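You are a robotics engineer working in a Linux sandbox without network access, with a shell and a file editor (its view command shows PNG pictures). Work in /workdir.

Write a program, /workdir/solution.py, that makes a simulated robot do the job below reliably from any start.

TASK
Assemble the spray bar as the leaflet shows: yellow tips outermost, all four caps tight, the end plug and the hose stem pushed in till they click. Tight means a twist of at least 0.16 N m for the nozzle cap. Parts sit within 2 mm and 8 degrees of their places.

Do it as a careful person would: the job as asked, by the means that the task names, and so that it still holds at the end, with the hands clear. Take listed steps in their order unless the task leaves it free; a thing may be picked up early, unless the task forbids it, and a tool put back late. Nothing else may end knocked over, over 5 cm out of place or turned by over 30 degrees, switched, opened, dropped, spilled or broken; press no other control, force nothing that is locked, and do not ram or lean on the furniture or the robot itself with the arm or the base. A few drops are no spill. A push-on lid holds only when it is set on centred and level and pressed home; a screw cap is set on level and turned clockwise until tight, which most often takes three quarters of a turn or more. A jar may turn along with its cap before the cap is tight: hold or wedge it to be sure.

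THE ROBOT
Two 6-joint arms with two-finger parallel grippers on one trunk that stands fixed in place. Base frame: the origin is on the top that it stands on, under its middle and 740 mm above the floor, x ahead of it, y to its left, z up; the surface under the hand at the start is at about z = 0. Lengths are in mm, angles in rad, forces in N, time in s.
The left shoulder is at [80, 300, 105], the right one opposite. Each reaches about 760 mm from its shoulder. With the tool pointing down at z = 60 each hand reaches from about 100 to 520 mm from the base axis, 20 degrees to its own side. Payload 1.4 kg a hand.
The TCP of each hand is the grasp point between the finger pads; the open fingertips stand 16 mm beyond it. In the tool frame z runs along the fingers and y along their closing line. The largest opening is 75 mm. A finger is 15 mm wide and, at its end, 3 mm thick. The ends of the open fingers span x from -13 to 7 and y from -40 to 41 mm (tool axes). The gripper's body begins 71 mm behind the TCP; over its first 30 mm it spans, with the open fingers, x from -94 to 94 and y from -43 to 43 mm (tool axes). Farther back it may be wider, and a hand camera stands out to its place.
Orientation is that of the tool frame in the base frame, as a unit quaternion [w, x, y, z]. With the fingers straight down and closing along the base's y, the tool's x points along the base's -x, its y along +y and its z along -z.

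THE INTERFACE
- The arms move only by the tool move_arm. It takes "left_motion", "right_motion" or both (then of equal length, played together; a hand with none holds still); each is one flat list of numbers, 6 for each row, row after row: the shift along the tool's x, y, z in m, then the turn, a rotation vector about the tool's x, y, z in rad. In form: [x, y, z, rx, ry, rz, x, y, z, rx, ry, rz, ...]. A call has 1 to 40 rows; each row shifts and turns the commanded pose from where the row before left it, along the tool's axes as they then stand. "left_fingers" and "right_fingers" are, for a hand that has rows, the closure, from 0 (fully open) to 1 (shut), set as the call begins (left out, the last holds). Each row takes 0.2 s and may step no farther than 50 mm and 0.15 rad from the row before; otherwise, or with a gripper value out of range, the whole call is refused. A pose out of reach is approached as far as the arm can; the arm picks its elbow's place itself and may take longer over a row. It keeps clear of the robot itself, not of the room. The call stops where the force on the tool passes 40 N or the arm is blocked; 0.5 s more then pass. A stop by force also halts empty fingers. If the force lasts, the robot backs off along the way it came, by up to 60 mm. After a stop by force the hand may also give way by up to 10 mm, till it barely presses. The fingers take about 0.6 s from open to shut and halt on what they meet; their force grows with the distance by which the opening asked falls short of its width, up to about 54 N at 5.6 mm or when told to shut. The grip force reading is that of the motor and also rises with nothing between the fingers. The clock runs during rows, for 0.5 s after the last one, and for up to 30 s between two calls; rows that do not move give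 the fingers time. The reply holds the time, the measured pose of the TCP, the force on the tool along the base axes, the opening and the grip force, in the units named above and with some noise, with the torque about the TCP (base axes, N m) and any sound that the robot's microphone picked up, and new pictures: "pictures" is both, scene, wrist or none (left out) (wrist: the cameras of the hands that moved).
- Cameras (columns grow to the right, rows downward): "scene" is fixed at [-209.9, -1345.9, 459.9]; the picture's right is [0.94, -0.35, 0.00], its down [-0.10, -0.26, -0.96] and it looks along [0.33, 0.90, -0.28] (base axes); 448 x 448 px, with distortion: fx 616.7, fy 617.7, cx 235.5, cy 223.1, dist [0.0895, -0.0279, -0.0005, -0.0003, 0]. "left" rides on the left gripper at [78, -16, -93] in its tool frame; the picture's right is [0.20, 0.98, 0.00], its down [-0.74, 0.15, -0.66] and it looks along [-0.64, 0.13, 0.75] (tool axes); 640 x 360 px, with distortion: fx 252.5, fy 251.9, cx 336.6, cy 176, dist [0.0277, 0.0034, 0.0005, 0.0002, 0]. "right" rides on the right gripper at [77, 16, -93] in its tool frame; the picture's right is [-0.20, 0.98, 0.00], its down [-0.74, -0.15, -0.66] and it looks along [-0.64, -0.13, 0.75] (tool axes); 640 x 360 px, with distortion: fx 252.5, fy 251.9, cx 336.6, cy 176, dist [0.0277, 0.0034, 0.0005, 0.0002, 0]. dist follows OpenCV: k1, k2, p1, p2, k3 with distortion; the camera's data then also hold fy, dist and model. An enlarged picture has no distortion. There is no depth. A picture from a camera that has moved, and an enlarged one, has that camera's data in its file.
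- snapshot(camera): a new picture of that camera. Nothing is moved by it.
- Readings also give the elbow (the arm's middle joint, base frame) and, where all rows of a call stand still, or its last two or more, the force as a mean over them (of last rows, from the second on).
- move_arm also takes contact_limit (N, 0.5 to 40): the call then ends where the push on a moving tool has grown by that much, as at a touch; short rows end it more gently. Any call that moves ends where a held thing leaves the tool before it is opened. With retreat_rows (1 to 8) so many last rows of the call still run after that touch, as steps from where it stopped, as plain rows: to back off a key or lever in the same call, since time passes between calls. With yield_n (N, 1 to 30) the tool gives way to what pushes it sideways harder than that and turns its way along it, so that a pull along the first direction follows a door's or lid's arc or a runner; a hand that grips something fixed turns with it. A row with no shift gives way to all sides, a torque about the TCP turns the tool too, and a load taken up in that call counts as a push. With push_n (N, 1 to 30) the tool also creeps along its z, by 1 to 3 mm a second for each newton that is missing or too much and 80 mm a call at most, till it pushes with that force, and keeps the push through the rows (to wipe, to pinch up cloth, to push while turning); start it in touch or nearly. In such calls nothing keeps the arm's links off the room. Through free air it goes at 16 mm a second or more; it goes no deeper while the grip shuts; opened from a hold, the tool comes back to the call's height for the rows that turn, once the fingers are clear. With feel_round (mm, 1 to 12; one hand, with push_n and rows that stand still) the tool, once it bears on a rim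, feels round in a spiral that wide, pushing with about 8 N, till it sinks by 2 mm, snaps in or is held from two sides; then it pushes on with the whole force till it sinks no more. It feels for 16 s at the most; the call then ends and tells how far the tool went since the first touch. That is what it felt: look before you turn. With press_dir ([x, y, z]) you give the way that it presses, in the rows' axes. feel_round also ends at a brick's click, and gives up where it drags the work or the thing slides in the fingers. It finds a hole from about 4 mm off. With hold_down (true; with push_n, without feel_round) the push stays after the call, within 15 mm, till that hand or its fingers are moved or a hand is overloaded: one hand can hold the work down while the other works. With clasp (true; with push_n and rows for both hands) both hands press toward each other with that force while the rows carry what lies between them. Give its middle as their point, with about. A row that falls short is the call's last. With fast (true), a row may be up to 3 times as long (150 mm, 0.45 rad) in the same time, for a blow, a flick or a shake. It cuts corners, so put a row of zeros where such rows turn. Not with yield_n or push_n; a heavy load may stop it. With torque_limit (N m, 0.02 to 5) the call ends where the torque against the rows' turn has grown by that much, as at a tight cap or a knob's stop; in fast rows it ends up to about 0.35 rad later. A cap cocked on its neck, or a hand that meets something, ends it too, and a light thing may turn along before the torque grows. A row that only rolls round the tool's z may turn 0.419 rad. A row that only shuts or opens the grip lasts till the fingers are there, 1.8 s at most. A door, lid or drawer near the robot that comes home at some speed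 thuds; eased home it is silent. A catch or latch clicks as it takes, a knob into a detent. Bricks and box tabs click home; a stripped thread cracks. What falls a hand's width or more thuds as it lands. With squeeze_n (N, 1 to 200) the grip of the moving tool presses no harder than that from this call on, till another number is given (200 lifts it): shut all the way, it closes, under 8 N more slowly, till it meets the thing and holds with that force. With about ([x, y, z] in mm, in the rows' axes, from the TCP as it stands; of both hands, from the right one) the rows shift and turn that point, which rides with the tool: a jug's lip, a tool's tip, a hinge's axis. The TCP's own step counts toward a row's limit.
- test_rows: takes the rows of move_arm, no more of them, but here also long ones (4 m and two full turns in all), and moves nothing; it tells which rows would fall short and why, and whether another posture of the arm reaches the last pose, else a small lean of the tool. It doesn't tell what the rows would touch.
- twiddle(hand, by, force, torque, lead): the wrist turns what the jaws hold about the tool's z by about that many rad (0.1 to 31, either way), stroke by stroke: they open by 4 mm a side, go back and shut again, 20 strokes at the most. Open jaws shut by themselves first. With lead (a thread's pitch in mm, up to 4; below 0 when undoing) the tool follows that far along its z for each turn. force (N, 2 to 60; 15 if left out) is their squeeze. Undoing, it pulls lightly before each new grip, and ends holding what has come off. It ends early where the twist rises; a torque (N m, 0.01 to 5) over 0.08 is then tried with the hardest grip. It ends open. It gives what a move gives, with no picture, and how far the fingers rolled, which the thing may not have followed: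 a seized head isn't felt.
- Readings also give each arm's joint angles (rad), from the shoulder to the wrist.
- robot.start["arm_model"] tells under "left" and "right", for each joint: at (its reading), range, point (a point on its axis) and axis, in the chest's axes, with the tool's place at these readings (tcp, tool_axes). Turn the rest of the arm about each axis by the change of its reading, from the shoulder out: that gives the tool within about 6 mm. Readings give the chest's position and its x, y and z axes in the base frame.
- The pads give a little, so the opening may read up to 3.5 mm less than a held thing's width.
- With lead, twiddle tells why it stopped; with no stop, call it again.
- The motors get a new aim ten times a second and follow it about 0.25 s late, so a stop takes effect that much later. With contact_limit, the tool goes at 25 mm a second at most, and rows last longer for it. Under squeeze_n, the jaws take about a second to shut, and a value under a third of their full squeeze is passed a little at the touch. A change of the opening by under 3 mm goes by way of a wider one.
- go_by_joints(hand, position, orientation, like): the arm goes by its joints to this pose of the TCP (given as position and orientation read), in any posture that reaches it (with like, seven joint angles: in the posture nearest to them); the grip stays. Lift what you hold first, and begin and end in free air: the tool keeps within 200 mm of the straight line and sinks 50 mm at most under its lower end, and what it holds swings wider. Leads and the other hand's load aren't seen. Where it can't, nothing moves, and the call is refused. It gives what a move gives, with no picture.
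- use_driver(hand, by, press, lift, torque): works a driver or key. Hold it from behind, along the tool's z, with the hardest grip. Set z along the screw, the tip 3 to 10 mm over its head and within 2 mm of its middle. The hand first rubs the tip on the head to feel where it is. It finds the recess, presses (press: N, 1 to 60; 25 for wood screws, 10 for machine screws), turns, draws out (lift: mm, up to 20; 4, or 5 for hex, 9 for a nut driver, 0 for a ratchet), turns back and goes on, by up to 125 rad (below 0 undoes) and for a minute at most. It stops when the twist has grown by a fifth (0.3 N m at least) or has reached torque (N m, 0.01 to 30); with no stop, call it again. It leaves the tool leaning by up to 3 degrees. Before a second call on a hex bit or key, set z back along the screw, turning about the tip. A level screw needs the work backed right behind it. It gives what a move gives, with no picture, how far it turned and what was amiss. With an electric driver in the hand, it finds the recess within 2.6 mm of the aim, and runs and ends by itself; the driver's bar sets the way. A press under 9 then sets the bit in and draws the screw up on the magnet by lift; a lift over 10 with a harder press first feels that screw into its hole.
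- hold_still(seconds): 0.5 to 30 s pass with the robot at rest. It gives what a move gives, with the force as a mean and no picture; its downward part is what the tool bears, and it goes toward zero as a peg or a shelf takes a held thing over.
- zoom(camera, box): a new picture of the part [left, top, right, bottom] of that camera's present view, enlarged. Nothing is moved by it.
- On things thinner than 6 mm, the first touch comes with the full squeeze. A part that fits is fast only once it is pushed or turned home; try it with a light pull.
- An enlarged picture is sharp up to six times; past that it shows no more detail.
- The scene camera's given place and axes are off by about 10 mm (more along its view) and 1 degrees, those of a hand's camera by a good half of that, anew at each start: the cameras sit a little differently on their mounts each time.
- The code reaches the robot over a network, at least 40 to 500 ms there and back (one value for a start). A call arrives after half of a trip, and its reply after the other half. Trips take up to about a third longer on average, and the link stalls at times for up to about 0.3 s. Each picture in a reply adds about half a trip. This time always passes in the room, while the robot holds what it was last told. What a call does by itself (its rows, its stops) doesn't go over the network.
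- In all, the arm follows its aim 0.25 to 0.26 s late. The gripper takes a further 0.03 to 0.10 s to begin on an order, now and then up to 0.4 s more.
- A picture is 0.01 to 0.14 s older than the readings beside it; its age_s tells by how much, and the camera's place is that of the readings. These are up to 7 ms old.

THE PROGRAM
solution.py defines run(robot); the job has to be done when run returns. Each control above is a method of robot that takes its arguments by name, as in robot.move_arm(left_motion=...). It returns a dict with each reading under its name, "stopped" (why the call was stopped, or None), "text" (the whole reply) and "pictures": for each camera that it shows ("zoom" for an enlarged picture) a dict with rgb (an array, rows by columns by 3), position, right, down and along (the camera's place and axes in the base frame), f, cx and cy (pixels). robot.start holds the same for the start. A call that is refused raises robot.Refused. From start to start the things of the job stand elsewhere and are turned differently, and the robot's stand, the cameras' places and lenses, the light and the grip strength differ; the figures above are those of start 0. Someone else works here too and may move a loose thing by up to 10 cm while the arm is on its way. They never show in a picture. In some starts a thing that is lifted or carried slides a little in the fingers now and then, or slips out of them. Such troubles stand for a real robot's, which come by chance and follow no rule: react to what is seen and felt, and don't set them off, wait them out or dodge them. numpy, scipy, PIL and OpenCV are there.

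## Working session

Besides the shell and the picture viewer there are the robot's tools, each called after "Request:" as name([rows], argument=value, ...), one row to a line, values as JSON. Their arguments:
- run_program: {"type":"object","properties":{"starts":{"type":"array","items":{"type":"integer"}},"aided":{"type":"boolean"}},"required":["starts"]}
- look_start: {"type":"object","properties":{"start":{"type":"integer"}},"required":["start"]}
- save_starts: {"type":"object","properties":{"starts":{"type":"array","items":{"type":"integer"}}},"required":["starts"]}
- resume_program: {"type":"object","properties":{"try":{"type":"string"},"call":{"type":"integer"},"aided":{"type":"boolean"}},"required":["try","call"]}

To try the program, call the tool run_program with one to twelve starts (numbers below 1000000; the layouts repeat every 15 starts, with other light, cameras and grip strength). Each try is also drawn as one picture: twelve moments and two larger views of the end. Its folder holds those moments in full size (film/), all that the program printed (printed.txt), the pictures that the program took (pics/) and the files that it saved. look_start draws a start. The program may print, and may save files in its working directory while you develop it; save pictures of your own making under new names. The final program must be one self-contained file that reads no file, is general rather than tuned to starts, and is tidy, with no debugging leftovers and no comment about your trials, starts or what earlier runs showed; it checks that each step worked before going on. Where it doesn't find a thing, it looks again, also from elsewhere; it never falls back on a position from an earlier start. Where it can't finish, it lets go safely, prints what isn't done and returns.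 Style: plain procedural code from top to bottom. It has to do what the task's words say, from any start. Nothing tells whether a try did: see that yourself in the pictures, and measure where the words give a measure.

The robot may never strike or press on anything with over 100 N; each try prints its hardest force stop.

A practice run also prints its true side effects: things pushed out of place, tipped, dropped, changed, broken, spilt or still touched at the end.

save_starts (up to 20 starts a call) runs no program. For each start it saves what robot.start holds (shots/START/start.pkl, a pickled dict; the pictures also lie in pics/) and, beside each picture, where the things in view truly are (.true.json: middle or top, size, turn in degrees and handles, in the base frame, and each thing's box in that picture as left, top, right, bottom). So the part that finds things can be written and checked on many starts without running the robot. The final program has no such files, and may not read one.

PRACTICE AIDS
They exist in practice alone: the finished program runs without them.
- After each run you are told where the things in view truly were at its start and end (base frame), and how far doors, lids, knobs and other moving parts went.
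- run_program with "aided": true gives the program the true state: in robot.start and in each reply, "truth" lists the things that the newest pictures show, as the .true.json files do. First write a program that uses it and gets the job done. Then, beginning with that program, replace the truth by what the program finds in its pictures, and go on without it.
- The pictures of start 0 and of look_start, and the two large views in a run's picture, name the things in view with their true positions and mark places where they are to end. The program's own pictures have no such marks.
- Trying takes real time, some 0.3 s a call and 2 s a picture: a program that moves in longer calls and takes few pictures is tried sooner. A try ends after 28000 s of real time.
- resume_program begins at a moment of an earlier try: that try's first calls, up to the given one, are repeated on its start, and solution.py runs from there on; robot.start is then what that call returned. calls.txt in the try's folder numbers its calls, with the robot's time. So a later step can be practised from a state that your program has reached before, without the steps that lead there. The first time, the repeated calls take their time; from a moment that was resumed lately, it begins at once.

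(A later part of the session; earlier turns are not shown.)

```bash
cd /workdir; cat src/35_*.py src/40_*.py src/45_*.py src/50_*.py
```

```text
def colour_masks(view):
    if 'masks' not in view['cache']:
        hue, full, bright = cv2.split(cv2.cvtColor(cv2.GaussianBlur(view['rgb'], (0, 0), 0.6), cv2.COLOR_RGB2HSV))
        lit = bright > 0.1
        view['cache']['masks'] = {
            'green': lit & (hue > 100) & (hue < 170) & (full > 0.3),
            'red': lit & ((hue > 340) | (hue < 10)) & (full > 0.45),
            'orange': lit & (hue >= 10) & (hue < 26) & (full > 0.55),
            'gold': (bright > 0.2) & (hue >= 26) & (hue < 62) & (full > 0.4),
            'blue': lit & (hue > 205) & (hue < 240) & (full > 0.5)}
        view['cache']['hue'], view['cache']['full'] = hue, full
    return view['cache']['masks']


def colour_blobs(view):
    """Patches of the parts' colours: colour, middle (pixels), area (pixels), outline, whether wholly in view."""
    found = []
    for colour, mask in colour_masks(view).items():
        for contour in cv2.findContours(mask.astype(np.uint8), cv2.RETR_EXTERNAL, cv2.CHAIN_APPROX_NONE)[0]:
            if len(contour) < 12:
                continue
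            left, top, wide, high = cv2.boundingRect(contour)
            window = (slice(top, top + high), slice(left, left + wide))
            filled = np.zeros((high, wide), np.uint8)
            cv2.drawContours(filled, [contour], -1, 1, -1, offset=(-left, -top))
            own = (filled > 0) & mask[window]
            hue, full = np.median(view['cache']['hue'][window][own]), np.percentile(view['cache']['full'][window][own], 70)
            name = colour if colour != 'gold' else 'yellow' if (hue - 41) / 5 + (full - 0.7) / 0.12 > 0 else 'brass'
            rows, columns = np.nonzero(filled)
            found.append(dict(colour=name, pixel=np.array([columns.mean() + left, rows.mean() + top]), area=len(rows), hue=hue, full=full,
                              contour=contour[:, 0].astype(float), whole=bool(in_picture(view, contour[:, 0], 0).all())))
    return found


def blob_size(view, blob, z):
    """The square root of a blob's area in mm, were it at height z."""
    ray = sight(view, blob['pixel'])
    return np.sqrt(blob['area']) * norm(on_level(view, blob['pixel'], z) - view['place']) / view['f'][0] / norm(ray) ** 1.5


# ---------------------------------------------------------------- calibration
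# The readings come from the motors. Per arm, these numbers turn them into the true pose of the hand:
# joint offsets (6), sag per N m of gravity (5), shift of the arm (3), its tilt (2), shift and turn of the
# camera on its mount (3 + 3).

CAMERA_PLACE = {'left': np.array([77.8, -16., -94.2]), 'right': np.array([76.7, 16., -91.4])}
ERROR_SD = np.r_[[0.009] * 3, [0.04] * 3, 0.0007, 0.0007, [0.005] * 3, 10., 4., 3., [0.006] * 2, [5.] * 3, [0.008] * 3]
SAG, SHIFT, TILT, MOUNT, MOUNT_TURN = slice(6, 11), slice(11, 14), slice(14, 16), slice(16, 19), slice(19, 22)


def camera_axes(hand):
    s = SIDE[hand]
    given = np.array([[0.203 * s, 0.979, 0.], [-0.7385, 0.153 * s, -0.657], [-0.643, 0.1335 * s, 0.754]])
    return Rotation.from_matrix(given.T).as_matrix()


def joint_lines(hand, q):
    """A point on each joint's axis, the axes, and the torque that gravity puts on each joint (N m)."""
    shoulder, elbow, wrist, neck, _, axes = arm_chain(hand, q)
    across = rot_z(q[0])[:, 1]
    points = np.array([arm_foot(hand), shoulder, elbow, wrist, neck, neck])
    lines = np.array([UP, across, across, across, rot_z(q[0]) @ rot_y(q[1] + q[2] + q[3])[:, 0], axes[:, 2]])
    weights = np.array([12., 10., 4., 4., 8.])
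    centres = np.array([(shoulder + elbow) / 2, (elbow + wrist) / 2, wrist, neck, neck + axes @ [10., 0., 60.]])
    torque = [lines[j] @ np.cross(weights[k:] @ (centres[k:] - points[j]), -UP) / 1000
              for j, k in enumerate((0, 0, 1, 3, 4, 4))]
    return points, lines, np.array(torque)


def true_hand(hand, errors, q):
    """The true pose of the hand at the read joint angles q."""
    position, axes = forward(hand, q + errors[:6] + np.r_[0, errors[SAG]] * joint_lines(hand, q)[2])
    tilt = turn(np.r_[errors[TILT], 0])
    return arm_foot(hand) + tilt @ (position - arm_foot(hand)) + errors[SHIFT], tilt @ axes


def true_camera(hand, errors, q):
    position, axes = true_hand(hand, errors, q)
    return position + axes @ (CAMERA_PLACE[hand] + errors[MOUNT]), axes @ turn(errors[MOUNT_TURN]) @ camera_axes(hand)


def camera_slopes(hand, q):
    """How the camera shifts and turns (two 3 x n matrices) with each of the arm's errors."""
    points, lines, torque = joint_lines(hand, q)
    position, axes = forward(hand, q)
    place = position + axes @ CAMERA_PLACE[hand]
    shift, spin = np.zeros((3, len(ERROR_SD))), np.zeros((3, len(ERROR_SD)))
    shift[:, :6], spin[:, :6] = np.cross(lines, place - points).T, lines.T
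    shift[:, SAG], spin[:, SAG] = shift[:, 1:6] * torque[1:], spin[:, 1:6] * torque[1:]
    shift[:, SHIFT] = np.eye(3)
    shift[:, TILT], spin[:, TILT] = np.cross(np.eye(3)[:2], place - arm_foot(hand)).T, np.eye(3)[:, :2]
    shift[:, MOUNT], spin[:, MOUNT_TURN] = axes, axes
    return shift, spin




# ---------------------------------------------------------------- the map
# Coloured patches seen from many sides give both the arms' errors and the places of things.

SPOT = {'green': (26., 10., 24.), 'red': (11.5, 10., 24.), 'yellow': (11.5, 10., 24.), 'orange': (11., 17., 34.),
        'blue': (11., 17., 38.), 'brass': (64.5, 17., 34.)}


def spots_of(view):
    """The blobs of a view that have the size of a part or a socket, each with the way the camera looks at it."""
    spots = []
    for blob in colour_blobs(view):
        height, least, most = SPOT[blob['colour']]
        ray = unit(sight(view, blob['pixel']))
        if blob['whole'] and (view['axes'] @ ray)[2] < -0.4 and least < blob_size(view, blob, height) < most:
            spots.append(dict(colour=blob['colour'], ray=ray, view=view, blob=blob))
    return spots


def settle_views(errors, views):
    for view in views:
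        view['place'], view['axes'] = true_camera(view['hand'], errors[view['hand']], view['q'])


def error_columns(hand):
    return slice(0, len(ERROR_SD)) if hand == 'left' else slice(len(ERROR_SD), 2 * len(ERROR_SD))


def riding_slope(view, point):
    """How a point that rides with the camera moves with the errors of both arms."""
    shift, spin = view['slopes']
    slope = np.zeros((3, 2 * len(ERROR_SD)))
    slope[:, error_columns(view['hand'])] = shift + np.cross(spin.T, point - view['place']).T
    return slope


def spot_place(spot):
    view = spot['view']
    ray = view['axes'] @ spot['ray']
    return view['place'] + ray * (SPOT[spot['colour']][0] - view['place'][2]) / ray[2]


def rough_errors(views, spots):
    """The errors that draw like-coloured spots of different views together."""
    errors = np.zeros(2 * len(ERROR_SD))
    weight = np.tile(1 / ERROR_SD ** 2, 2)
    pairs = np.array([[a['colour'] == b['colour'] and a['view'] is not b['view'] for a in spots] for b in spots])
    for tolerance in (25, 25, 18, 14, 10, 8, 6, 5, 4, 4):
        settle_views({hand: errors[error_columns(hand)] for hand in SIDE}, views)
        places = np.array([spot_place(spot) for spot in spots])
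        rays = places - [spot['view']['place'] for spot in spots]
        slopes = np.array([(np.eye(3) - np.outer(ray, UP) / ray[2])[:2] @ riding_slope(spot['view'], place)
                           for spot, place, ray in zip(spots, places, rays)])
        pull = pairs * np.exp(-0.5 * (np.linalg.norm(places[:, None] - places, axis=2) / tolerance) ** 2)
        total = np.sqrt(pull.sum(1) + 1)
        pull = pull / np.outer(total, total) / (0.3 * tolerance) ** 2
        net = np.diag(pull.sum(1)) - pull
        errors -= np.linalg.solve(sum(slopes[:, k].T @ net @ slopes[:, k] for k in (0, 1)) + np.diag(weight),
                                  sum(slopes[:, k].T @ net @ places[:, k] for k in (0, 1)) + weight * errors)
    return {hand: errors[error_columns(hand)] for hand in SIDE}


def gather(spots, reach=9.):
    """Groups of like-coloured spots that fall on one place, the best attested first."""
    places = np.array([spot_place(spot) for spot in spots])
    near = (np.linalg.norm(places[:, None] - places, axis=2) < reach) & [[a['colour'] == b['colour'] for a in spots] for b in spots]
    groups = []
    while near.any():
        members = near[near.sum(1).argmax()].copy()
        groups.append([spot for spot, member in zip(spots, members) if member])
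        near[members], near[:, members] = False, False
    return groups


def sighting(view, point, info):
    """A point as that view sees it: its place and its information matrix in the camera's axes."""
    return dict(hand=view['hand'], q=view['q'], slopes=view['slopes'], point=(point - view['place']) @ view['axes'],
                info=view['axes'].T @ info @ view['axes'])


def mark_of(group):
    """A landmark from a group of spots."""
    colour, sightings = group[0]['colour'], []
    for spot in group:
        place, view = spot_place(spot), spot['view']
        sd = np.hypot(0.6, 0.002 * norm(place - view['place'])) * (1 if colour in ('green', 'red', 'yellow') else 2.5)
        ray = view['axes'] @ spot['ray']
        sightings.append(sighting(view, place, (np.eye(3) - np.outer(ray, ray)) / sd ** 2))
    return dict(colour=colour, position=np.median([spot_place(spot) for spot in group], 0), height=SPOT[colour][0],
                height_sd=4. if colour == 'brass' else 1., sightings=sightings)


def adjust(job, rounds):
    """Improve the arms' errors and the landmarks together, from all sightings."""
    size = 2 * len(ERROR_SD)
    for _ in range(rounds):
        errors = np.r_[job['errors']['left'], job['errors']['right']]
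        weight = np.concatenate([1 / job['prior'][hand][1] ** 2 for hand in SIDE])
        normal, pull = np.diag(weight), weight * (np.concatenate([job['prior'][hand][0] for hand in SIDE]) - errors)
        cameras, steps = {}, []
        for mark in job['marks']:
            sink = (mark['height'] - mark['position'][2]) / mark['height_sd']
            own = np.diag([1e-4, 1e-4, 1 / mark['height_sd'] ** 2 / (1 + sink * sink / 9) ** 2 + 1e-4])
            own_pull, cross = own @ UP * sink * mark['height_sd'], np.zeros((size, 3))
            for seen in mark['sightings']:
                if id(seen['q']) not in cameras:
                    cameras[id(seen['q'])] = true_camera(seen['hand'], job['errors'][seen['hand']], seen['q'])
                place, axes = cameras[id(seen['q'])]
                miss, info = place + axes @ seen['point'] - mark['position'], axes @ seen['info'] @ axes.T
                info = info / (1 + miss @ info @ miss / 9) ** 2
                slope = riding_slope(dict(seen, place=place), mark['position'])
                normal, pull = normal + slope.T @ info @ slope, pull - slope.T @ info @ miss
                own, own_pull, cross = own + info, own_pull + info @ miss, cross + slope.T @ info
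            mark['spread'] = np.linalg.inv(own)
            normal, pull = normal - cross @ mark['spread'] @ cross.T, pull + cross @ mark['spread'] @ own_pull
            steps.append((own_pull, cross))
        change = np.linalg.solve(normal, pull)
        job['errors'] = {hand: (errors + change)[error_columns(hand)] for hand in SIDE}
        for mark, (own_pull, cross) in zip(job['marks'], steps):
            mark['position'] = mark['position'] + mark['spread'] @ (own_pull + cross.T @ change)


def measure_mount(job, hand, views):
    """Find the camera's true place on the hand from the outline of the open fingers, which all views share."""
    errors = job['errors'][hand]
    place, axes = CAMERA_PLACE[hand] + errors[MOUNT], turn(errors[MOUNT_TURN]) @ camera_axes(hand)
    steady = np.percentile([view['rgb'] for view in views if view['hand'] == hand], 75, axis=0).astype(np.float32)
    view = dict(views[0], rgb=steady, place=place, axes=axes, cache={})
    rail = [box_piece((-100, 12), (-90, 90), (-70, -45))]
    fit = fit_shape(view, [(finger_shape(75.), 'black', -45, 16)], np.zeros(3), np.eye(3), 4., 0.004, 8., rail)
    if fit['match'] > 0.7:
        mean, sd = job['prior'][hand]
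        mean[MOUNT], sd[MOUNT] = fit['axes'].T @ (place - fit['position']) - CAMERA_PLACE[hand], 0.5
        mean[MOUNT_TURN], sd[MOUNT_TURN] = turn_vector(fit['axes'].T @ turn(errors[MOUNT_TURN])), 0.003
    return fit['match']


# ---------------------------------------------------------------- moving and looking

def call(job, control, **arguments):
    job['reply'] = getattr(job['robot'], control)(**arguments)
    return job['reply']


def joints_now(job, hand):
    return inverse(hand, *read_pose(job['reply'], hand), -1.)


def hand_pose(job, hand):
    return true_hand(hand, job['errors'][hand], joints_now(job, hand))


def joints_for(job, hand, position, axes, margin=0.02):
    """The readings at which the hand truly has that pose, or None if it is out of reach."""
    errors = job['errors'][hand]
    level = turn(np.r_[errors[TILT], 0]).T
    q = inverse(hand, arm_foot(hand) + level @ (position - errors[SHIFT] - arm_foot(hand)), level @ axes, -0.2)
    if q is None:
        return None
    q = q - errors[:6]
    if np.any(q < JOINT_LOW + margin) or np.any(q > JOINT_HIGH - margin):
        return None
    return q - np.r_[0, errors[SAG]] * joint_lines(hand, q)[2]


def rows_along(hand, path):
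    poses = [forward(hand, q) for q in path]
    return np.array([np.r_[a[1].T @ (b[0] - a[0]) / 1000, turn_vector(a[1].T @ b[1])] for a, b in zip(poses, poses[1:])])


def sweep(hand, start, end, count=1):
    """Joint angles from start to end, easing in and out, in steps that make allowed rows."""
    while True:
        share = np.linspace(0, 1, count + 1)[:, None]
        path = start + (end - start) * (0.5 * share + 0.25 - 0.25 * np.cos(np.pi * share))
        rows = rows_along(hand, path)
        excess = max(np.linalg.norm(rows[:, :3], axis=1).max() / 0.045, np.linalg.norm(rows[:, 3:], axis=1).max() / 0.14)
        if excess <= 1:
            return list(path)
        count = max(count + 1, int(count * excess))


def play(job, paths, rest=3, pictures='none', **options):
    """Take each hand along its joint angles, then let it come to rest."""
    rows = {hand: np.vstack([rows_along(hand, path), np.zeros((rest, 6))]) for hand, path in paths.items()}
    count = max(map(len, rows.values()))
    for first in range(0, count, 40):
        motions = {hand + '_motion': np.vstack([r, np.zeros((count - len(r), 6))])[first:first + 40].ravel().tolist()
                   for hand, r in rows.items()}
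        reply = call(job, 'move_arm', pictures=pictures if first + 40 >= count else 'none', **motions, **options)
        if reply['stopped']:
            break
    return reply


def given_pose(picture):
    axes = np.array([picture['right'], picture['down'], picture['along']], float).T
    return np.array(picture['position'], float), Rotation.from_matrix(axes).as_matrix()


def view_of(job, hand, picture, white=None):
    """A picture, white-balanced, with the true pose of the camera that took it."""
    q = inverse(hand, *holding_at(job['mount'][hand], *given_pose(picture)), -1.)
    white = white_of(picture['rgb']) if white is None else white
    view = dict(hand=hand, q=q, slopes=camera_slopes(hand, q), white=white, cache={},
                rgb=picture['rgb'].astype(np.float32) * np.float32(0.6 / white),
                f=np.array([picture['f'], picture.get('fy', picture['f'])], float),
                centre=np.array([picture['cx'], picture['cy']], float), dist=np.array(picture.get('dist', np.zeros(5)), float))
    settle_views(job['errors'], [view])
    return view


def camera_now(job, hand):
    place, axes = true_camera(hand, job['errors'][hand], joints_now(job, hand))
    return dict(job['lens'][hand], place=place, axes=axes)


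def close_up(job, hand, points, border=6.):
    """An enlarged view of these points, with a border in mm around them."""
    camera = camera_now(job, hand)
    pixels = project(camera, points)
    half = np.ptp(pixels, axis=0) / 2 + border * camera['f'][0] / norm(np.mean(points, 0) - camera['place'])
    half = np.clip(max(half[0], half[1] * 16 / 9), 54, 320) * np.array([1, 9 / 16])
    middle = np.clip((pixels.min(0) + pixels.max(0)) / 2, half, [640, 360] - half)
    reply = job['robot'].zoom(camera=hand, box=[int(round(v)) for v in np.r_[middle - half, middle + half]])
    return view_of(job, hand, reply['pictures']['zoom'], camera['white'])
```

```bash
cd /workdir; cat src/55_*.py src/60_*.py src/62_*.py
```

```text
# ---------------------------------------------------------------- keeping clear
# A solid is a box whose edges along z are rounded: middle, axes, half sizes, radius.

def block(origin, axes, x, y, z, radius=1.):
    low, high = np.array([x, y, z], float).T
    return origin + axes @ (low + high) / 2, axes, (high - low) / 2 - [radius, radius, 0], radius


def post(origin, axes, radius, low, high):
    return block(origin, axes, (-radius, radius), (-radius, radius), (low, high), radius)


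def fixed_solids(job):
    """The table, the robot's pole and feet, the bar with its racks, and the leaflet."""
    zero, square = np.zeros(3), np.eye(3)
    solids = [block(zero, square, (-900, 900), (-1500, 1500), (-200, 0)), post(zero, square, 48, 0, 900)]
    for hand in SIDE:
        foot = (arm_foot(hand) + job['errors'][hand][SHIFT]) * [1, 1, 0]
        solids += [block(foot, square, (-37, 37), (-101, 101), (-50, 4)), post(foot, square, 46, 0, 140)]
    bar = job['bar']
    solids += [block(*bar, (-31, 31), (-124, 124), (-50, 7)), block(*bar, (-12.5, 12.5), (-150, 150), (27.5, 52.5))]
    solids.append(post(bar[0] + 40 * UP, bar[1] @ rot_x(HALF), 11.2, -165.5, 165.5))
    solids += [post(bar[0] + bar[1] @ place, square, 12, -24, 0) for place in SOCKET_PLACES]
    for side, height in ((1, 28), (-1, 16)):
        solids += [block(*bar, (-22, 22), (78 * side - 6, 78 * side + 6), (0, 59)),
                   block(*bar, (-136, -104), (125 * side - 92, 125 * side + 92), (-50, height)),
                   block(*bar, (-132, -108), (125 * side - 114, 125 * side + 114), (-50, 5))]
    return solids + [block(*job['leaflet'], (-4, 150), (-216, 216), (-20, 335))]


def part_solids(part):
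    if not part['known'] and (part['kind'] == 'cap' or not is_upright(part)):
        return [post(middle_of(part) * [1, 1, 0], np.eye(3), 21 if part['kind'] == 'cap' else 27, 0, 22)]
    solids = []
    for piece in SHAPE[part['kind']]:
        low, high = piece.min(0), piece.max(0)
        radius = np.linalg.norm(piece[:, :2], axis=1).max()
        solids.append(block(part['position'], part['axes'], *zip(low, high)) if len(piece) == 8
                      else post(part['position'], part['axes'], radius, low[2], high[2]))
    return solids


def room(job, without=None):
    """All solids but those of one part, as arrays."""
    solids = fixed_solids(job) + [s for part in job['parts'] if part is not without for s in part_solids(part)]
    return [np.array(column) for column in zip(*solids)]


def distances(solids, points):
    middle, axes, half, radius = solids
    over = np.abs((points[None] - middle[:, None]) @ axes) - half[:, None]
    flat = np.hypot(np.maximum(over[..., 0], 0), np.maximum(over[..., 1], 0)) - radius[:, None]
    return np.hypot(np.maximum(flat, 0), np.maximum(over[..., 2], 0)) + np.minimum(np.maximum(flat, over[..., 2]), 0)


def clearance(solids, balls):
    """The least gap between the solids and these balls (x, y, z, radius)."""
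    middle = balls[:, :3].mean(0)
    span = (np.linalg.norm(balls[:, :3] - middle, axis=1) + balls[:, 3]).max()
    near = distances(solids, middle[None])[:, 0] < span + 40
    return min(40., (distances([column[near] for column in solids], balls[:, :3]) - balls[:, 3]).min(initial=40.))


def hidden_by(view, solids, point):
    """The mask of those solids that stand on the camera's side of a point."""
    mask = np.zeros(view['rgb'].shape[:2], np.uint8)
    gap = distances(solids, point + np.vstack([np.zeros(3), np.eye(3)]))
    in_front = (gap[:, 0] > 3) & (gap[:, 0] < 90) & ((gap[:, 1:] - gap[:, :1]) @ (view['place'] - point) < -gap[:, 0])
    for middle, axes, half, radius in zip(*(column[in_front] for column in solids)):
        rim = round_piece((radius + 1, -half[2] - 1), (radius + 1, half[2] + 1), sides=16, phase=np.pi / 16)
        corners = (rim + np.sign(rim) * half * [1, 1, 0]) @ axes.T + middle
        depth = (corners - view['place']) @ view['axes'][:, 2] - 15
        cuts = [a + (b - a) * da / (da - db) for a, da in zip(corners, depth) for b, db in zip(corners, depth) if da > 0 > db]
        if depth.max() > 0:
            cv2.fillConvexPoly(mask, np.int32(hull_of(view, np.vstack([corners[depth > 0], *cuts]))[1]), 1)
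    return mask


def view_past(job, hand, points, border, middle, without):
    """An enlarged view in which is marked what known things hide of the one with that middle."""
    view = close_up(job, hand, points, border)
    solids = room(dict(job, parts=[part for part in job['parts'] if part['known']]), without)
    view['hidden'] = hidden_by(view, solids, middle)
    return view


def finger_balls():
    balls = []
    for z in (16, 12, 7, 1, -6, -13, -23, -34, -46, -58):
        front, thick = (np.interp(-z, [-cut[0] for cut in FINGER], [cut[k] for cut in FINGER]) for k in (1, 3))
        back = np.interp(-z, (-16, 12.9, 71), (-6.3, -30, -92))
        spare = max(0., -z) / 12
        for x in np.linspace(back, front, int((front - back) / (4 + 2 * spare)) + 2):
            balls += [(x, 0, z, spare), (x, np.interp(x, (back, front), (min(thick, 8), thick)), z, spare)]
    return np.array(balls)


FINGER_BALLS = finger_balls()
BODY_BALLS = np.array([(x, y, -80, 24) for x in (-76, -40, -4) for y in (-42, 0, 42)]
                      + [(-44, 0, -120, 38), (-44, 0, -166, 40), (20, 0, -112, 18), (52, 0, -112, 18)], float)


def hand_balls(hand, opening, held=None):
    """The hand, and what it holds, as balls in the tool's frame."""
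    finger = FINGER_BALLS + [0, opening / 2, 0, 0]
    balls = [finger, finger * [1, -1, 1, 1], BODY_BALLS, [(86, -16 * SIDE[hand], -102, 27)]]
    if held:
        steps = np.arange(4, LENGTH[held['kind']], 7)[:, None]
        position, axes = held['in hand']
        balls.append(np.c_[position + steps * axes[:, 2], np.full(len(steps), 21. if held['kind'] == 'cap' else 11.)])
    return np.vstack(balls)


def arm_clearance(job, solids, hand, q, balls):
    """The least gap round an arm at the joint angles q."""
    errors = job['errors'][hand]
    position, axes = true_hand(hand, errors, q)
    _, elbow, wrist, neck, _, _ = arm_chain(hand, q + errors[:6])
    across = rot_z(q[0]) @ rot_y(q[1] + q[2] + q[3])[:, 0]
    links = np.array([neck - 70 * across, neck, wrist, (2 * wrist + elbow) / 3, (wrist + 2 * elbow) / 3])
    return clearance(solids, np.vstack([np.c_[balls[:, :3] @ axes.T + position, balls[:, 3]],
                                        np.c_[links + errors[SHIFT], np.full(len(links), 42.)]]))


# Shoulder, elbow and wrist angles that carry the hand high over the table.
DETOURS = ((0.2, 1.35, 1.45), (-0.3, 1.7, 1.45), (-0.9, 2.3, 1.45), (0.4, 1.0, 1.2))


def way_clearance(job, solids, hand, stops, balls):
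    path = [q for a, b in zip(stops, stops[1:]) for q in np.linspace(a, b, int(np.abs(b - a).max() / 0.04) + 2)[1:]]
    return min(arm_clearance(job, solids, hand, q, balls) for q in path)


def way_to(job, hand, goal, opening):
    """Joint angles that lead to the goal clear of everything, directly or else over the top."""
    held, start = job['held'][hand], joints_now(job, hand)
    solids, balls = room(job, held), hand_balls(hand, opening, held)
    wanted = min(22., min(arm_clearance(job, solids, hand, q, balls) for q in (start, goal)) - 2)
    ways = [[start, goal]]
    for detour in DETOURS:
        first, last = (np.r_[q[0], detour, HALF, q[5]] for q in (start, goal))
        ways += [[start, (first + last) / 2, goal], [start, last, goal], [start, first, goal], [start, first, last, goal]]
    best = (-np.inf, None)
    for stops in ways:
        best = max(best, (way_clearance(job, solids, hand, stops, balls), stops), key=lambda pair: pair[0])
        if best[0] >= wanted:
            break
    stops = best[1]
    return [start] + [q for a, b in zip(stops, stops[1:]) for q in sweep(hand, a, b)[1:]]


# ---------------------------------------------------------------- survey
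# Joint angles of the right arm; the left arm takes their mirror images, half a round later.

RAISED = np.array([0, 0.2, 1.35, 1.45, HALF, 0])
PARKED = np.array([-0.7, -0.3, 1.7, 1.45, HALF, 0])
ROUND = np.array([(-1.57, -0.23, 1.69, 1.42, 1.43, 1.23), (-1.41, -0.27, 1.56, 1.38, 1.3, 1.79),
                  (-1.5, -0.1, 1.6, 1.48, 0.97, 1.7), (-0.94, -0.22, 1.58, 1.21, 1.21, 1.6),
                  (-0.95, -0.1, 1.6, 1.48, 0.97, 1.7), (-0.7, -0.31, 1.64, 1.46, 1.15, 1.),
                  (-0.4, -0.1, 1.6, 1.48, 0.97, 1.7), (0.1, -0.1, 1.6, 1.48, 0.97, 1.7),
                  (0.55, -0.1, 1.6, 1.48, 0.97, 1.7), (0.95, -0.35, 1.9, 1.48, 1.12, 1.5),
                  (0.9, -0.35, 1.95, 1.45, 1.57, 0.5), (0.6, 0.1, 1.6, 1.35, 1.57, 0.),
                  (0.5, 0.35, 1.35, 1.25, 1.77, -0.8), (0.9, 0.1, 1.6, 1.3, 2.17, -1.7),
                  (0.4, 0.1, 1.6, 1.3, 2.17, -1.7), (-0.2, -0.3, 1.9, 1.45, 2.12, -1.6),
                  (-0.7, -0.3, 1.9, 1.45, 2.12, -1.6), (-0.3, 0., 1.6, 1.4, 1.57, 0.)])


def sided(hand, q):
    return q if hand == 'right' else mirrored(q)


def swing_both(job, goals, pictures='none'):
    count = max(len(sweep(hand, joints_now(job, hand), q)) for hand, q in goals.items()) - 1
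    paths = {hand: sweep(hand, joints_now(job, hand), q, count) for hand, q in goals.items()}
    return play(job, paths, 3, pictures, left_fingers=0., right_fingers=0.)


def look_round(job):
    """Wide views of the whole table; each round takes them from slightly other places."""
    shifted = ROUND + [(0., -0.18, 0.15)[job['rounds'] % 3], 0, 0, 0, 0, 0]
    job['rounds'] += 1
    views = []
    swing_both(job, {hand: RAISED for hand in SIDE})
    for right, left in zip(shifted, np.roll(shifted, len(ROUND) // 2, 0)):
        pictures = swing_both(job, {'right': right, 'left': mirrored(left)}, 'wrist').get('pictures', {})
        views += [view_of(job, hand, pictures[hand]) for hand in SIDE if hand in pictures]
    swing_both(job, {hand: sided(hand, PARKED) for hand in SIDE})
    return views


def calibrate(job, views):
    spots = [spot for view in views for spot in spots_of(view)]
    job['errors'] = rough_errors(views, spots)
    settle_views(job['errors'], views)
    job['marks'] = [mark_of(group) for group in gather(spots) if len(group) > 1]
    adjust(job, 3)
    for hand in SIDE:
        measure_mount(job, hand, views)
        own = [view for view in views if view['hand'] == hand]
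        job['lens'][hand] = dict({key: own[0][key] for key in ('f', 'centre', 'dist')},
                                 white=np.median([view['white'] for view in own], 0))
    adjust(job, 6)
    settle_views(job['errors'], views)




def past_fingers(job, view):
    """Where in a wide view the open hand itself is not in the way."""
    rows, columns = view['rgb'].shape[:2]
    free = np.pad(np.ones((rows - 4, columns - 4), np.uint8), 2)
    pose = true_hand(view['hand'], job['errors'][view['hand']], view['q'])
    for piece in placed(finger_shape(75.) + [box_piece((-100, 12), (-75, 75), (-72, -52))], *pose):
        hull = np.int32(hull_of(view, piece)[1])
        cv2.polylines(cv2.fillConvexPoly(free, hull, 0), [hull], True, 0, 8)
    return free


def table_picture(job, views, grid):
    """The brightness at a grid of points: the median over the views that look down on them past the fingers."""
    layers = []
    for view in views:
        pixels, rays = project(view, grid), grid - view['place']
        x, y = pixels.astype(np.float32).transpose(2, 0, 1)
        grey = cv2.remap(-tint(view, 'black'), x, y, cv2.INTER_LINEAR)
        free = cv2.remap(past_fingers(job, view), x, y, cv2.INTER_NEAREST) > 0
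        steep = -rays[..., 2] > 0.6 * np.linalg.norm(rays, axis=2)
        layers.append(np.where(free & steep & (rays @ view['axes'][:, 2] > 30), grey, np.float32(9)))
    layers = np.sort(layers, axis=0)
    count = (layers < 9).sum(0)
    return np.where(count > 0, np.take_along_axis(layers, count[None] // 2, 0)[0], 0.6).astype(np.float32)


def table_grid(middle, half, step, z):
    x, y = np.meshgrid(*(np.arange(m - h, m + h, step) for m, h in zip(middle, half)), indexing='ij')
    return np.dstack([x, y, np.full(x.shape, float(z))])


def find_bar(job):
    """The bar's frame, from four brass landmarks in a row, or None."""
    brass = [mark['position'] for mark in job['marks'] if mark['colour'] == 'brass' and abs(mark['position'][2] - 64) < 12]
    for a in brass:
        for b in brass:
            if b[1] > a[1] and abs(norm(b - a) - 234) < 8:
                row = [min(brass, key=lambda p: norm(p - a - (b - a) * k / 3)) for k in range(4)]
                if np.abs(np.linalg.norm(np.diff(row, axis=0), axis=1) - 78).max() < 6:
                    along = 3 * (row[3] - row[0]) + row[2] - row[1]
                    return np.mean(row, 0) * [1, 1, 0], rot_z(np.arctan2(-along[0], along[1]))
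    return None


def find_leaflet(job, views):
    """The frame of the leaning leaflet: the middle of its white lower edge, z up its face."""
    grid = table_grid(job['bar'][0] + [190, 0, 0], (160, 460), 2., 0)
    picture, best = table_picture(job, views, grid), (-np.inf,)
    centre = np.array(picture.shape[::-1]) / 2
    for angle in np.arange(-20., 20.1, 0.5):
        warp = cv2.getRotationMatrix2D(centre.tolist(), angle, 1)
        level = cv2.warpAffine(picture, warp, picture.shape[::-1], borderMode=cv2.BORDER_REPLICATE)
        step = np.clip(level[5:] + level[4:-1] - level[1:-4] - level[:-5], -0.3, 0.3)
        score = cv2.blur(step, (210, 1), borderType=cv2.BORDER_CONSTANT)
        row, column = np.unravel_index(score.argmax(), score.shape)
        best = max(best, (score.max(), angle, tuple(cv2.invertAffineTransform(warp) @ [column, row + 2., 1.])))
    return grid[0, 0] + 2 * np.array([best[2][1], best[2][0], 0]), rot_z(-np.radians(best[1])) @ rot_y(0.6)


def within_station(job, point):
    local = (point - job['bar'][0]) @ job['bar'][1]
    return abs(local[1]) < 560 and -420 < local[0] < 320 and -8 < local[2] < 50


def hits(solids, start, end):
    """Whether the line between two points runs through a solid."""
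    return distances(solids, np.linspace(start, end, int(norm(end - start) / 6) + 2)).min() < 0


def coloured_parts(job, views):
    """Colour, place and number of sightings of the coloured parts on the table."""
    solids = [np.array(column) for column in zip(*fixed_solids(job)[-1:], *(
        post(job['bar'][0] + job['bar'][1] @ place, np.eye(3), 18, -14, 26) for place in [*SOCKET_PLACES, *PORT_PLACES.values()]))]
    spots = [spot for view in views for spot in spots_of(view)
             if spot['colour'] != 'brass' and not hits(solids, view['place'], spot_place(spot))]
    found = []
    for group in gather(spots, 16.) if spots else []:
        normal, pull = np.diag([0, 0, 0.02]), 0.02 * SPOT[group[0]['colour']][0] * UP
        for spot in group:
            ray = spot['view']['axes'] @ spot['ray']
            across = np.eye(3) - np.outer(ray, ray)
            normal, pull = normal + across, pull + across @ spot['view']['place']
        place = np.linalg.solve(normal, pull)
        if within_station(job, place) and all(norm(place - other) > 16 for colour, other, _ in found if colour == group[0]['colour']):
            found.append((group[0]['colour'], place, len(group)))
    return found


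def dark_parts(job, views):
    """The same for the caps, which show as dark patches away from the fixed things."""
    grid = table_grid(job['bar'][0] - [60, 0, 0], (360, 580), 2., 16)
    picture = table_picture(job, views, grid)
    around = cv2.medianBlur(np.uint8(np.clip(cv2.dilate(picture, np.ones((9, 9))), 0.4, 0.7) * 255), 41) / 255
    dark = np.float32(np.clip((0.66 - picture / around) / 0.14, 0, 1))
    solids = [np.array(column) for column in zip(*fixed_solids(job)[1:])]
    radius = np.hypot(*np.mgrid[-15:16, -15:16]) * 2
    core, rim = (cv2.filter2D(dark, -1, np.float32(ring / ring.sum())) for ring in (radius < 13, (radius > 22) & (radius < 29)))
    score, found = core - rim, []
    for row, column in np.argwhere((score > 0.3) & (core > 0.85) & (score == cv2.dilate(score, np.ones((13, 13))))):
        place = grid[row, column] - 5 * UP
        if (within_station(job, place) and distances(solids, place + np.outer([1, 8], UP)).min() > 4
                and all(norm(place - other) > 20 for _, other, _ in found)):
            found.append(('black', place, 10 * score[row, column]))
    return sorted(found, key=lambda cap: -cap[2])


def supposed_part(colour, place):
    """A part found in the wide views, in the attitude that it most likely has."""
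    kind = KIND[colour]
    standing = kind in ('tip', 'cap') or (kind == 'filter' and place[2] > 19)
    axes = np.eye(3) if standing else rot_y(HALF)
    position = place * [1, 1, 0] if standing else place - axes[:, 2] * LENGTH[kind] / 2
    return dict(kind=kind, colour=colour, position=position, axes=axes, known=False, place=None)


def list_parts(job, views):
    """Note the loose parts that the views show; tell whether those still needed are all among them."""
    found = coloured_parts(job, views) + dark_parts(job, views)
    found.sort(key=lambda item: (len(misses_near(job, item[1])), -item[2]))
    job['parts'], complete = [part for part in job['parts'] if part['place'] is not None], True
    for colour, places in STEPS:
        needed = len(open_places(job, colour, places))
        own = [supposed_part(colour, place) for other, place, _ in found if other == colour][:needed]
        job['parts'] += own
        complete &= len(own) == needed
        note(colour, needed, [(place.round(), round(n, 1)) for other, place, n in found if other == colour])  # DEV
    return complete


def search(job, views=()):
    """Find the loose parts, looking again from elsewhere while some are missing."""
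    views = list(views) or look_round(job)
    for _ in range(2):
        if list_parts(job, views):
            break
        views += look_round(job)
    else:
        list_parts(job, views)
    job['lost'] = False


def map_station(job):
    """Calibrate the arms and find the bar, the leaflet and the parts; tell whether the bar was found."""
    views = []
    for _ in range(3):
        views += look_round(job)
        calibrate(job, views)
        job['bar'] = find_bar(job)
        if job['bar']:
            job['leaflet'] = find_leaflet(job, views)
            search(job, views)
            return True
    return False
```

```bash
cd /workdir; cat src/65_*.py src/70_*.py
```

```text
# ---------------------------------------------------------------- a part seen from close by

def pointing(axis):
    """Axes whose z lies along a level axis, with y level too."""
    level = unit(np.cross(UP, axis))
    return np.c_[np.cross(level, unit(axis)), level, unit(axis)]


def resting_attitudes(kind):
    """The ways that a part can rest on the table: on either end, or lying."""
    headings = np.arange(0, 2 * np.pi, np.pi / 8)
    lying = [rot_z(heading) @ rot_y(LYING_TILT[kind]) for heading in headings]
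    return lying if kind in ('plug', 'stem') else [np.eye(3), rot_y(np.pi)] + lying


def silhouette(view, pieces):
    mask = np.zeros(view['rgb'].shape[:2], np.uint8)
    for piece in pieces:
        cv2.fillConvexPoly(mask, np.int32(np.round(hull_of(view, piece)[1])), 1)
    return mask > view['hidden']


def overlap(a, b):
    return (a & b).sum() / max((a | b).sum(), 1)


def patch_near(view, colour, place, reach):
    """The mask and middle of the patch of that colour which lies nearest to the line of sight to a place."""
    least, most = SPOT[colour][1:]
    blobs = [blob for blob in colour_blobs(view)
             if blob['colour'] == colour and 0.5 * least < blob_size(view, blob, place[2]) < 1.1 * most]
    blob = min(blobs, key=lambda b: norm(on_level(view, b['pixel'], place[2]) - place), default=None)
    if blob is None or norm(on_level(view, blob['pixel'], place[2]) - place) > reach:
        return None, None
    mask = cv2.fillPoly(np.zeros(view['rgb'].shape[:2], np.uint8), [np.int32(blob['contour'])], 1) > view['hidden']
    return (mask, np.argwhere(mask).mean(0)[::-1]) if mask.any() else (None, None)


def mesh_evidence(view, position, axes):
    """The share of a filter's grey body that shows detail, which the bare table doesn't."""
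    grey = cv2.GaussianBlur(view['rgb'].mean(2), (0, 0), 1.2)
    detail = np.hypot(*np.gradient(grey)) > 0.004
    body, ring = (silhouette(view, placed([piece], position, axes)) for piece in SHAPE['filter'])
    body &= ~ndimage.binary_dilation(ring, iterations=8)
    return detail[body].sum() / (body.sum() + 50)


def coloured_pose(view, colour, place, hiding):
    """The pose of the coloured part near that place, standing or lying, or None."""
    mask, pixel = patch_near(view, colour, place, 35.)
    if mask is None:
        return None
    kind, shape, guesses, fits = KIND[colour], layers_of(colour)[0][0], [], []
    for axes in resting_attitudes(kind):
        middle = axes @ np.vstack(shape).mean(0)
        level = middle[2] - lowest_point(kind, axes)
        position = on_level(view, pixel, level) - middle
        for _ in range(3):
            drawn = cv2.moments(np.uint8(silhouette(view, placed(shape, position, axes))))
            if drawn['m00']:
                centre = np.array([drawn['m10'], drawn['m01']]) / drawn['m00']
                position = position + on_level(view, pixel, level) - on_level(view, centre, level)
        guesses.append((overlap(mask, silhouette(view, placed(shape, position, axes))), position, axes))
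    for _, position, axes in sorted(guesses, key=lambda guess: -guess[0])[:7]:
        loose = (0.005, 0.005, 0.001) if abs(axes[2, 2]) > 0.9 else (0.3, 0.02, 0.03)
        fit = fit_shape(view, layers_of(colour), position, axes, 5., loose, 3., hiding)
        fit['score'] = (fit['match'] + 2 * overlap(mask, silhouette(view, placed(shape, fit['position'], fit['axes'])))
                        - 0.01 * abs(fit['position'][2] - position[2]))
        if kind == 'filter':
            fit['score'] += 0.5 * mesh_evidence(view, fit['position'], fit['axes'])
        fits.append(fit)
    return max(fits, key=lambda fit: fit['score'], default=None)


def with_wings(view, position, axes, hiding):
    """A cap's axes, turned about z till its wings lie where the picture shows them."""
    body, dark = placed(SHAPE['cap'][:1], position, axes), tint(view, 'black')
    step = 0.8 * view['f'][0] / norm(position - view['place'])

    def contrast(turned):
        points, normals = outline(view, SHAPE['cap'][1:], position, turned, body + hiding, 3.)
        pixels = project(view, points @ turned.T + position)
        return np.clip(sample(dark, pixels - step * normals) - sample(dark, pixels + step * normals) - 0.06, -0.1, 0.1).sum()

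    return max((axes @ rot_z(angle) for angle in np.arange(-HALF, HALF, 0.045)), key=contrast)


def cap_pose(view, place, hiding):
    """The pose of the cap near that place."""
    body = [(shape[:1], *rest) for shape, *rest in layers_of('black')]
    fit = fit_shape(view, body, place * [1, 1, 0], np.eye(3), 5., 0.005, 6., hiding)
    axes = with_wings(view, fit['position'], fit['axes'], hiding)
    return fit_shape(view, layers_of('black'), fit['position'], axes, 2., (0.005, 0.005, 0.03), 1.5, hiding)


def own_fingers(job, view):
    hand = view['hand']
    return placed(finger_shape(job['reply'][hand + '_width']), *true_hand(hand, job['errors'][hand], view['q']))


def examine(job, hand, part):
    """Find how the part lies; tell whether it was there."""
    place = middle_of(part)
    view = view_past(job, hand, place + (LENGTH[part['kind']] / 2 + 6) * np.vstack([np.eye(3), -np.eye(3)]), 16., place, part)
    fingers = own_fingers(job, view)
    fit = cap_pose(view, place, fingers) if part['kind'] == 'cap' else coloured_pose(view, part['colour'], place, fingers)
    show(view, 'examine', fit and [(layers_of(part['colour']), fit)])  # DEV
    note(' examined', fit and (fit['position'], fit['axes'][:, 2], round(fit['match'], 2)), truth_near(job, place))  # DEV
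    if fit is None or fit['match'] < 0.55:
        return False
    part.update(position=fit['position'], axes=fit['axes'], known=True)
    return True


def refit(job, hand, part):
    """Measure again a part whose pose is nearly known; tell whether it was there."""
    layers = layers_of(part['colour'])
    if part['place'] is not None:
        shape, colour, _, high = layers[0]
        layers = [(shape, colour, {'tip': 5, 'plug': 13, 'stem': 13}.get(part['kind'], 0), high)]
    view = view_past(job, hand, np.vstack(placed(SHAPE[part['kind']], part['position'], part['axes'])), 6., middle_of(part), part)
    loose = (0.004, 0.004, 0.15 if part['kind'] == 'cap' else 0.02)
    for reach in (3.5, 7.):
        fit = fit_shape(view, layers, part['position'], part['axes'], 3., loose, reach, own_fingers(job, view))
        if fit['match'] > 0.55:
            part.update(position=fit['position'], axes=fit['axes'])
            break
    show(view, 'refit', [(layers, fit)])  # DEV
    return fit['match'] > 0.55


# ---------------------------------------------------------------- planning a grip
# A grip is the pose of the tool in the part's frame: a spin about the part's axis and a lean about the closing line.
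# A goal is the pose that a part is to take, the way out of it, and how far along that way the part enters.

# Where along the part the fingers hold it, its width there, and how far toward its leading end they may reach.
HOLD = {'filter': (26., 17.5, 23.), 'tip': (15., 12., 11.), 'cap': (13., 30., 6.), 'plug': (24., 23., 16.),
        'stem': (24., 23., 16.)}
FINGER_END = np.array([(5.4, 0, 16), (-6.3, 0, 16)])
SPINS = np.arange(24) * np.pi / 12
USUAL_LEAN = 0.15


def tool_on(part, spin, lean):
    """The pose of the tool that holds the part where it now is."""
    along, width, limit = HOLD[part['kind']]
    axes = tool_axes(spin, lean)
    position = along * UP - axes @ [0., 0., 11.]
    position += UP * max(0., limit - (FINGER_END @ axes.T + position)[:, 2].min())
    position, axes = part['position'] + part['axes'] @ position, part['axes'] @ axes
    ground = part['position'][2] + lowest_point(part['kind'], part['axes'])
    corners = np.vstack([FINGER_END + [0, side * (width / 2 + 6), 0] for side in (-1, 1)])
    return position + UP * max(0., ground + 1.5 - (corners @ axes.T + position)[:, 2].min()), axes


def in_hand_for(part, spin, lean):
    return relative(tool_on(part, spin, lean), (part['position'], part['axes'] @ rot_z(spin)))


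def opening_for(kind):
    return HOLD[kind][1] + 12.


def column_cost(job, solids, hand, poses, balls, least):
    """What speaks against taking the tool through these poses; infinite if it is out of reach or too tight."""
    if (balls[:, :3] @ poses[0][1][2] + poses[0][0][2] - 1.25 * balls[:, 3]).min() < 0:
        return np.inf
    path, gap, above_table = [], np.inf, [column[1:] for column in solids]
    for position, axes in poses:
        path.append(joints_for(job, hand, position, axes, 0.035))
        if path[-1] is None:
            return np.inf
    for q in path:
        gap = min(gap, arm_clearance(job, above_table, hand, q, balls))
        if gap < least:
            return np.inf
    room_left = min(np.minimum(q - JOINT_LOW, JOINT_HIGH - q).min() for q in path)
    return 4 * np.exp(-gap / 3) + np.exp(-gap / 12) + np.exp(-room_left / 0.06) + 2 * np.exp(-path[0][2] / 0.4)


def misses_near(job, point):
    return [axes for place, axes in job['misses'] if norm((place - point)[:2]) < 25]


def sight_cost(job, solids, hand, pose, point):
    """What speaks against looking at a point from this pose: things in the way, and failures from there before."""
    camera = pose[0] + pose[1] @ CAMERA_PLACE[hand]
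    line = point + np.outer(np.arange(14, 110, 6), unit(camera - point))
    failures = sum(np.exp(-norm(turn_vector(axes.T @ pose[1])) / 0.5) for axes in misses_near(job, point))
    return 2 * np.clip(1 - distances(solids, line).min() / 7, 0, 1.5) + 3 * failures


def best_pick(job, solids, hand, part, lean, least):
    """The cost and spin of the best grip with that lean."""
    balls, best = hand_balls(hand, opening_for(part['kind'])), (np.inf, 0.)
    for spin in SPINS:
        axes = part['axes'] @ tool_axes(spin, lean)
        wings = abs(wrap(spin, np.pi)) if part['kind'] == 'cap' and part['known'] else 0.
        cost = 3 * abs(axes[2, 1]) + wings
        if axes[2, 2] > -0.6 or abs(axes[2, 1]) > 0.52 or wings > 0.55 or cost > best[0]:
            continue
        position = tool_on(part, spin, lean)[0]
        cost += column_cost(job, solids, hand, [(position + rise * UP, axes) for rise in (0, 12, 25, 45)], balls, least)
        if cost < best[0]:
            cost += sight_cost(job, solids, hand, (position + 15 * UP, axes), middle_of(part) + 4 * UP)
            best = min(best, (cost, spin))
    return best


def setting_poses(goal, in_hand, spin):
    """The tool's poses from just short of the part's seat back to where it waits before going in."""
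    return [holding_at(in_hand, goal['position'] + back * goal['out'], goal['axes'] @ rot_z(spin))
            for back in (2, goal['entry'] + 5, goal['entry'] + 18)]


def best_setting(job, solids, hand, kind, goal, in_hand, least):
    """The cost and spin of the best way to set a held part at its goal."""
    balls, best = hand_balls(hand, HOLD[kind][1] + 8), (np.inf, 0.)
    for spin in SPINS:
        poses = setting_poses(goal, in_hand, spin)
        roll = abs(poses[0][1][2, 1])
        if poses[0][1][2, 2] > -0.25 or roll > 0.52 or 2 * roll > best[0]:
            continue
        cost = 2 * roll + column_cost(job, solids, hand, poses, balls, least)
        if cost < best[0]:
            cost += sight_cost(job, solids, hand, poses[1], goal['position'] + (goal['entry'] + 4) * goal['out'])
            best = min(best, (cost, spin))
    return best


def leans_for(part):
    """The leans worth trying, each with its cost, the cheapest first."""
    if is_upright(part):
        return [(3 * abs(lean - USUAL_LEAN), lean) for lean in (USUAL_LEAN, 0.3, 0., 0.45, -0.2, 0.6)]
    tilt = angle_between(part['axes'][:, 2], UP)
    return sorted((2 * abs(lean - USUAL_LEAN), wrap(lean + side * tilt)) for side in (-1, 1)
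                  for lean in (USUAL_LEAN, 0.35, 0.55, 0.7, 0.8, -0.1, -0.3, -0.45, -0.58))


def plan_move(job, part, goals, least):
    """The cheapest way for one hand to take the part to one of the goals."""
    solids, best = room(job, part), dict(cost=np.inf)
    for lean_cost, lean in leans_for(part):
        for hand in SIDE:
            if lean_cost + 1 >= best['cost']:
                continue
            cost, spin = best_pick(job, solids, hand, part, lean, least)
            for goal in goals:
                total = lean_cost + cost + norm(goal['position'] - part['position']) / 200
                if total + 0.5 < best['cost']:
                    total += best_setting(job, solids, hand, part['kind'], goal, in_hand_for(part, spin, lean), least)[0]
                    best = min(best, dict(cost=total, hand=hand, spin=spin, lean=lean, goal=goal), key=lambda p: p['cost'])
    return best


def table_goals(job, part, tilt, near):
    """Poses at this tilt on free parts of the table, those nearest to a point first."""
    spots = np.array([(x, y, 12.) for x in range(130, 460, 40) for y in range(-420, 421, 40)])
    gaps = distances([column[1:] for column in room(job, part)], spots).min(0)
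    chosen = []
    for spot in sorted(spots[gaps > 42], key=lambda spot: norm(spot - near)):
        if all(norm(spot - other) > 60 for other in chosen):
            chosen.append(spot)
            for heading in np.arange(0, 2 * np.pi, np.pi / 6) if tilt else [0.]:
                axes = rot_z(heading) @ rot_y(tilt)
                position = (spot - axes[:, 2] * LENGTH[part['kind']] / 2) * [1, 1, 0] - lowest_point(part['kind'], axes) * UP
                yield dict(place=None, position=position, axes=axes, out=UP, entry=10.)


def plan_relay(job, part, goals, least):
    """The cheapest way to lay the part where a second grip takes it to a goal, or else nearer to both arms."""
    solids, kind = room(job, part), part['kind']
    upside_down = part['axes'][2, 2] < -0.9
    tilt = 0. if is_upright(part) else 2. if upside_down else LYING_TILT[kind]
    model = dict(part, position=-lowest_point(kind, rot_y(tilt)) * UP, axes=rot_y(tilt), known=False)
    firsts, seconds = [], []
    for hand in SIDE:
        picks = [(best_pick(job, solids, hand, part, lean, least), cost, lean) for cost, lean in leans_for(part)]
        picks = sorted((cost + pick[0], hand, pick[1], lean) for pick, cost, lean in picks if pick[0] < np.inf)
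        firsts += picks if upside_down else picks[:2]
        seconds += sorted((cost + min(best_setting(job, solids, hand, kind, goal, in_hand_for(model, np.pi * (lean < -1), lean), least)[0]
                                      for goal in goals), hand, lean) for cost, lean in leans_for(model))[:4]
    middle, best, found = np.array([200., 0., 0.]), dict(cost=np.inf), 0
    for goal in table_goals(job, part, tilt, (middle + goals[0]['position'] + part['position']) / 3):
        there = dict(model, position=goal['position'], axes=goal['axes'])
        onward = min([cost + best_pick(job, solids, hand, there, lean, least)[0] for cost, hand, lean in seconds if cost < np.inf]
                     + [30 + norm(goal['position'] - middle) / 30])
        for cost, hand, spin, lean in firsts:
            if cost + onward < best['cost']:
                cost += onward + best_setting(job, solids, hand, kind, goal, in_hand_for(part, spin, lean), least)[0]
                best = min(best, dict(cost=cost, hand=hand, spin=spin, lean=lean, goal=goal), key=lambda p: p['cost'])
        found += best['cost'] < 30
        if found > (60 if tilt else 5):
            break
    return best


def plan_for(job, part, goals):
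    """The plan for a part: straight to a goal where that is easy, else by way of the table; None if there is none."""
    for least in (2., 0., -2.):
        plan = plan_move(job, part, goals, least)
        if plan['cost'] > 11 and part['known']:
            relay = plan_relay(job, part, goals, least)
            plan = relay if relay['cost'] < plan['cost'] else plan
        if plan['cost'] < np.inf:
            return plan
    return None


def viewpoint(job, part):
    """The hand and pose from which the part is best seen."""
    solids, options = room(job), []
    for hand in SIDE:
        for spin in SPINS:
            for back in (0., 50.):
                axes = tool_axes(spin, USUAL_LEAN)
                pose = middle_of(part) * [1, 1, 0] + (70 + back) * UP + back * axes[:, 0] * [1, 1, 0], axes
                cost = back / 25 + column_cost(job, solids, hand, [pose], hand_balls(hand, 50.), 6.)
                if cost < np.inf:
                    options.append((cost + sight_cost(job, solids, hand, pose, middle_of(part) + 4 * UP), hand, pose))
    return min(options, key=lambda option: option[0])[1:] if options else None
```

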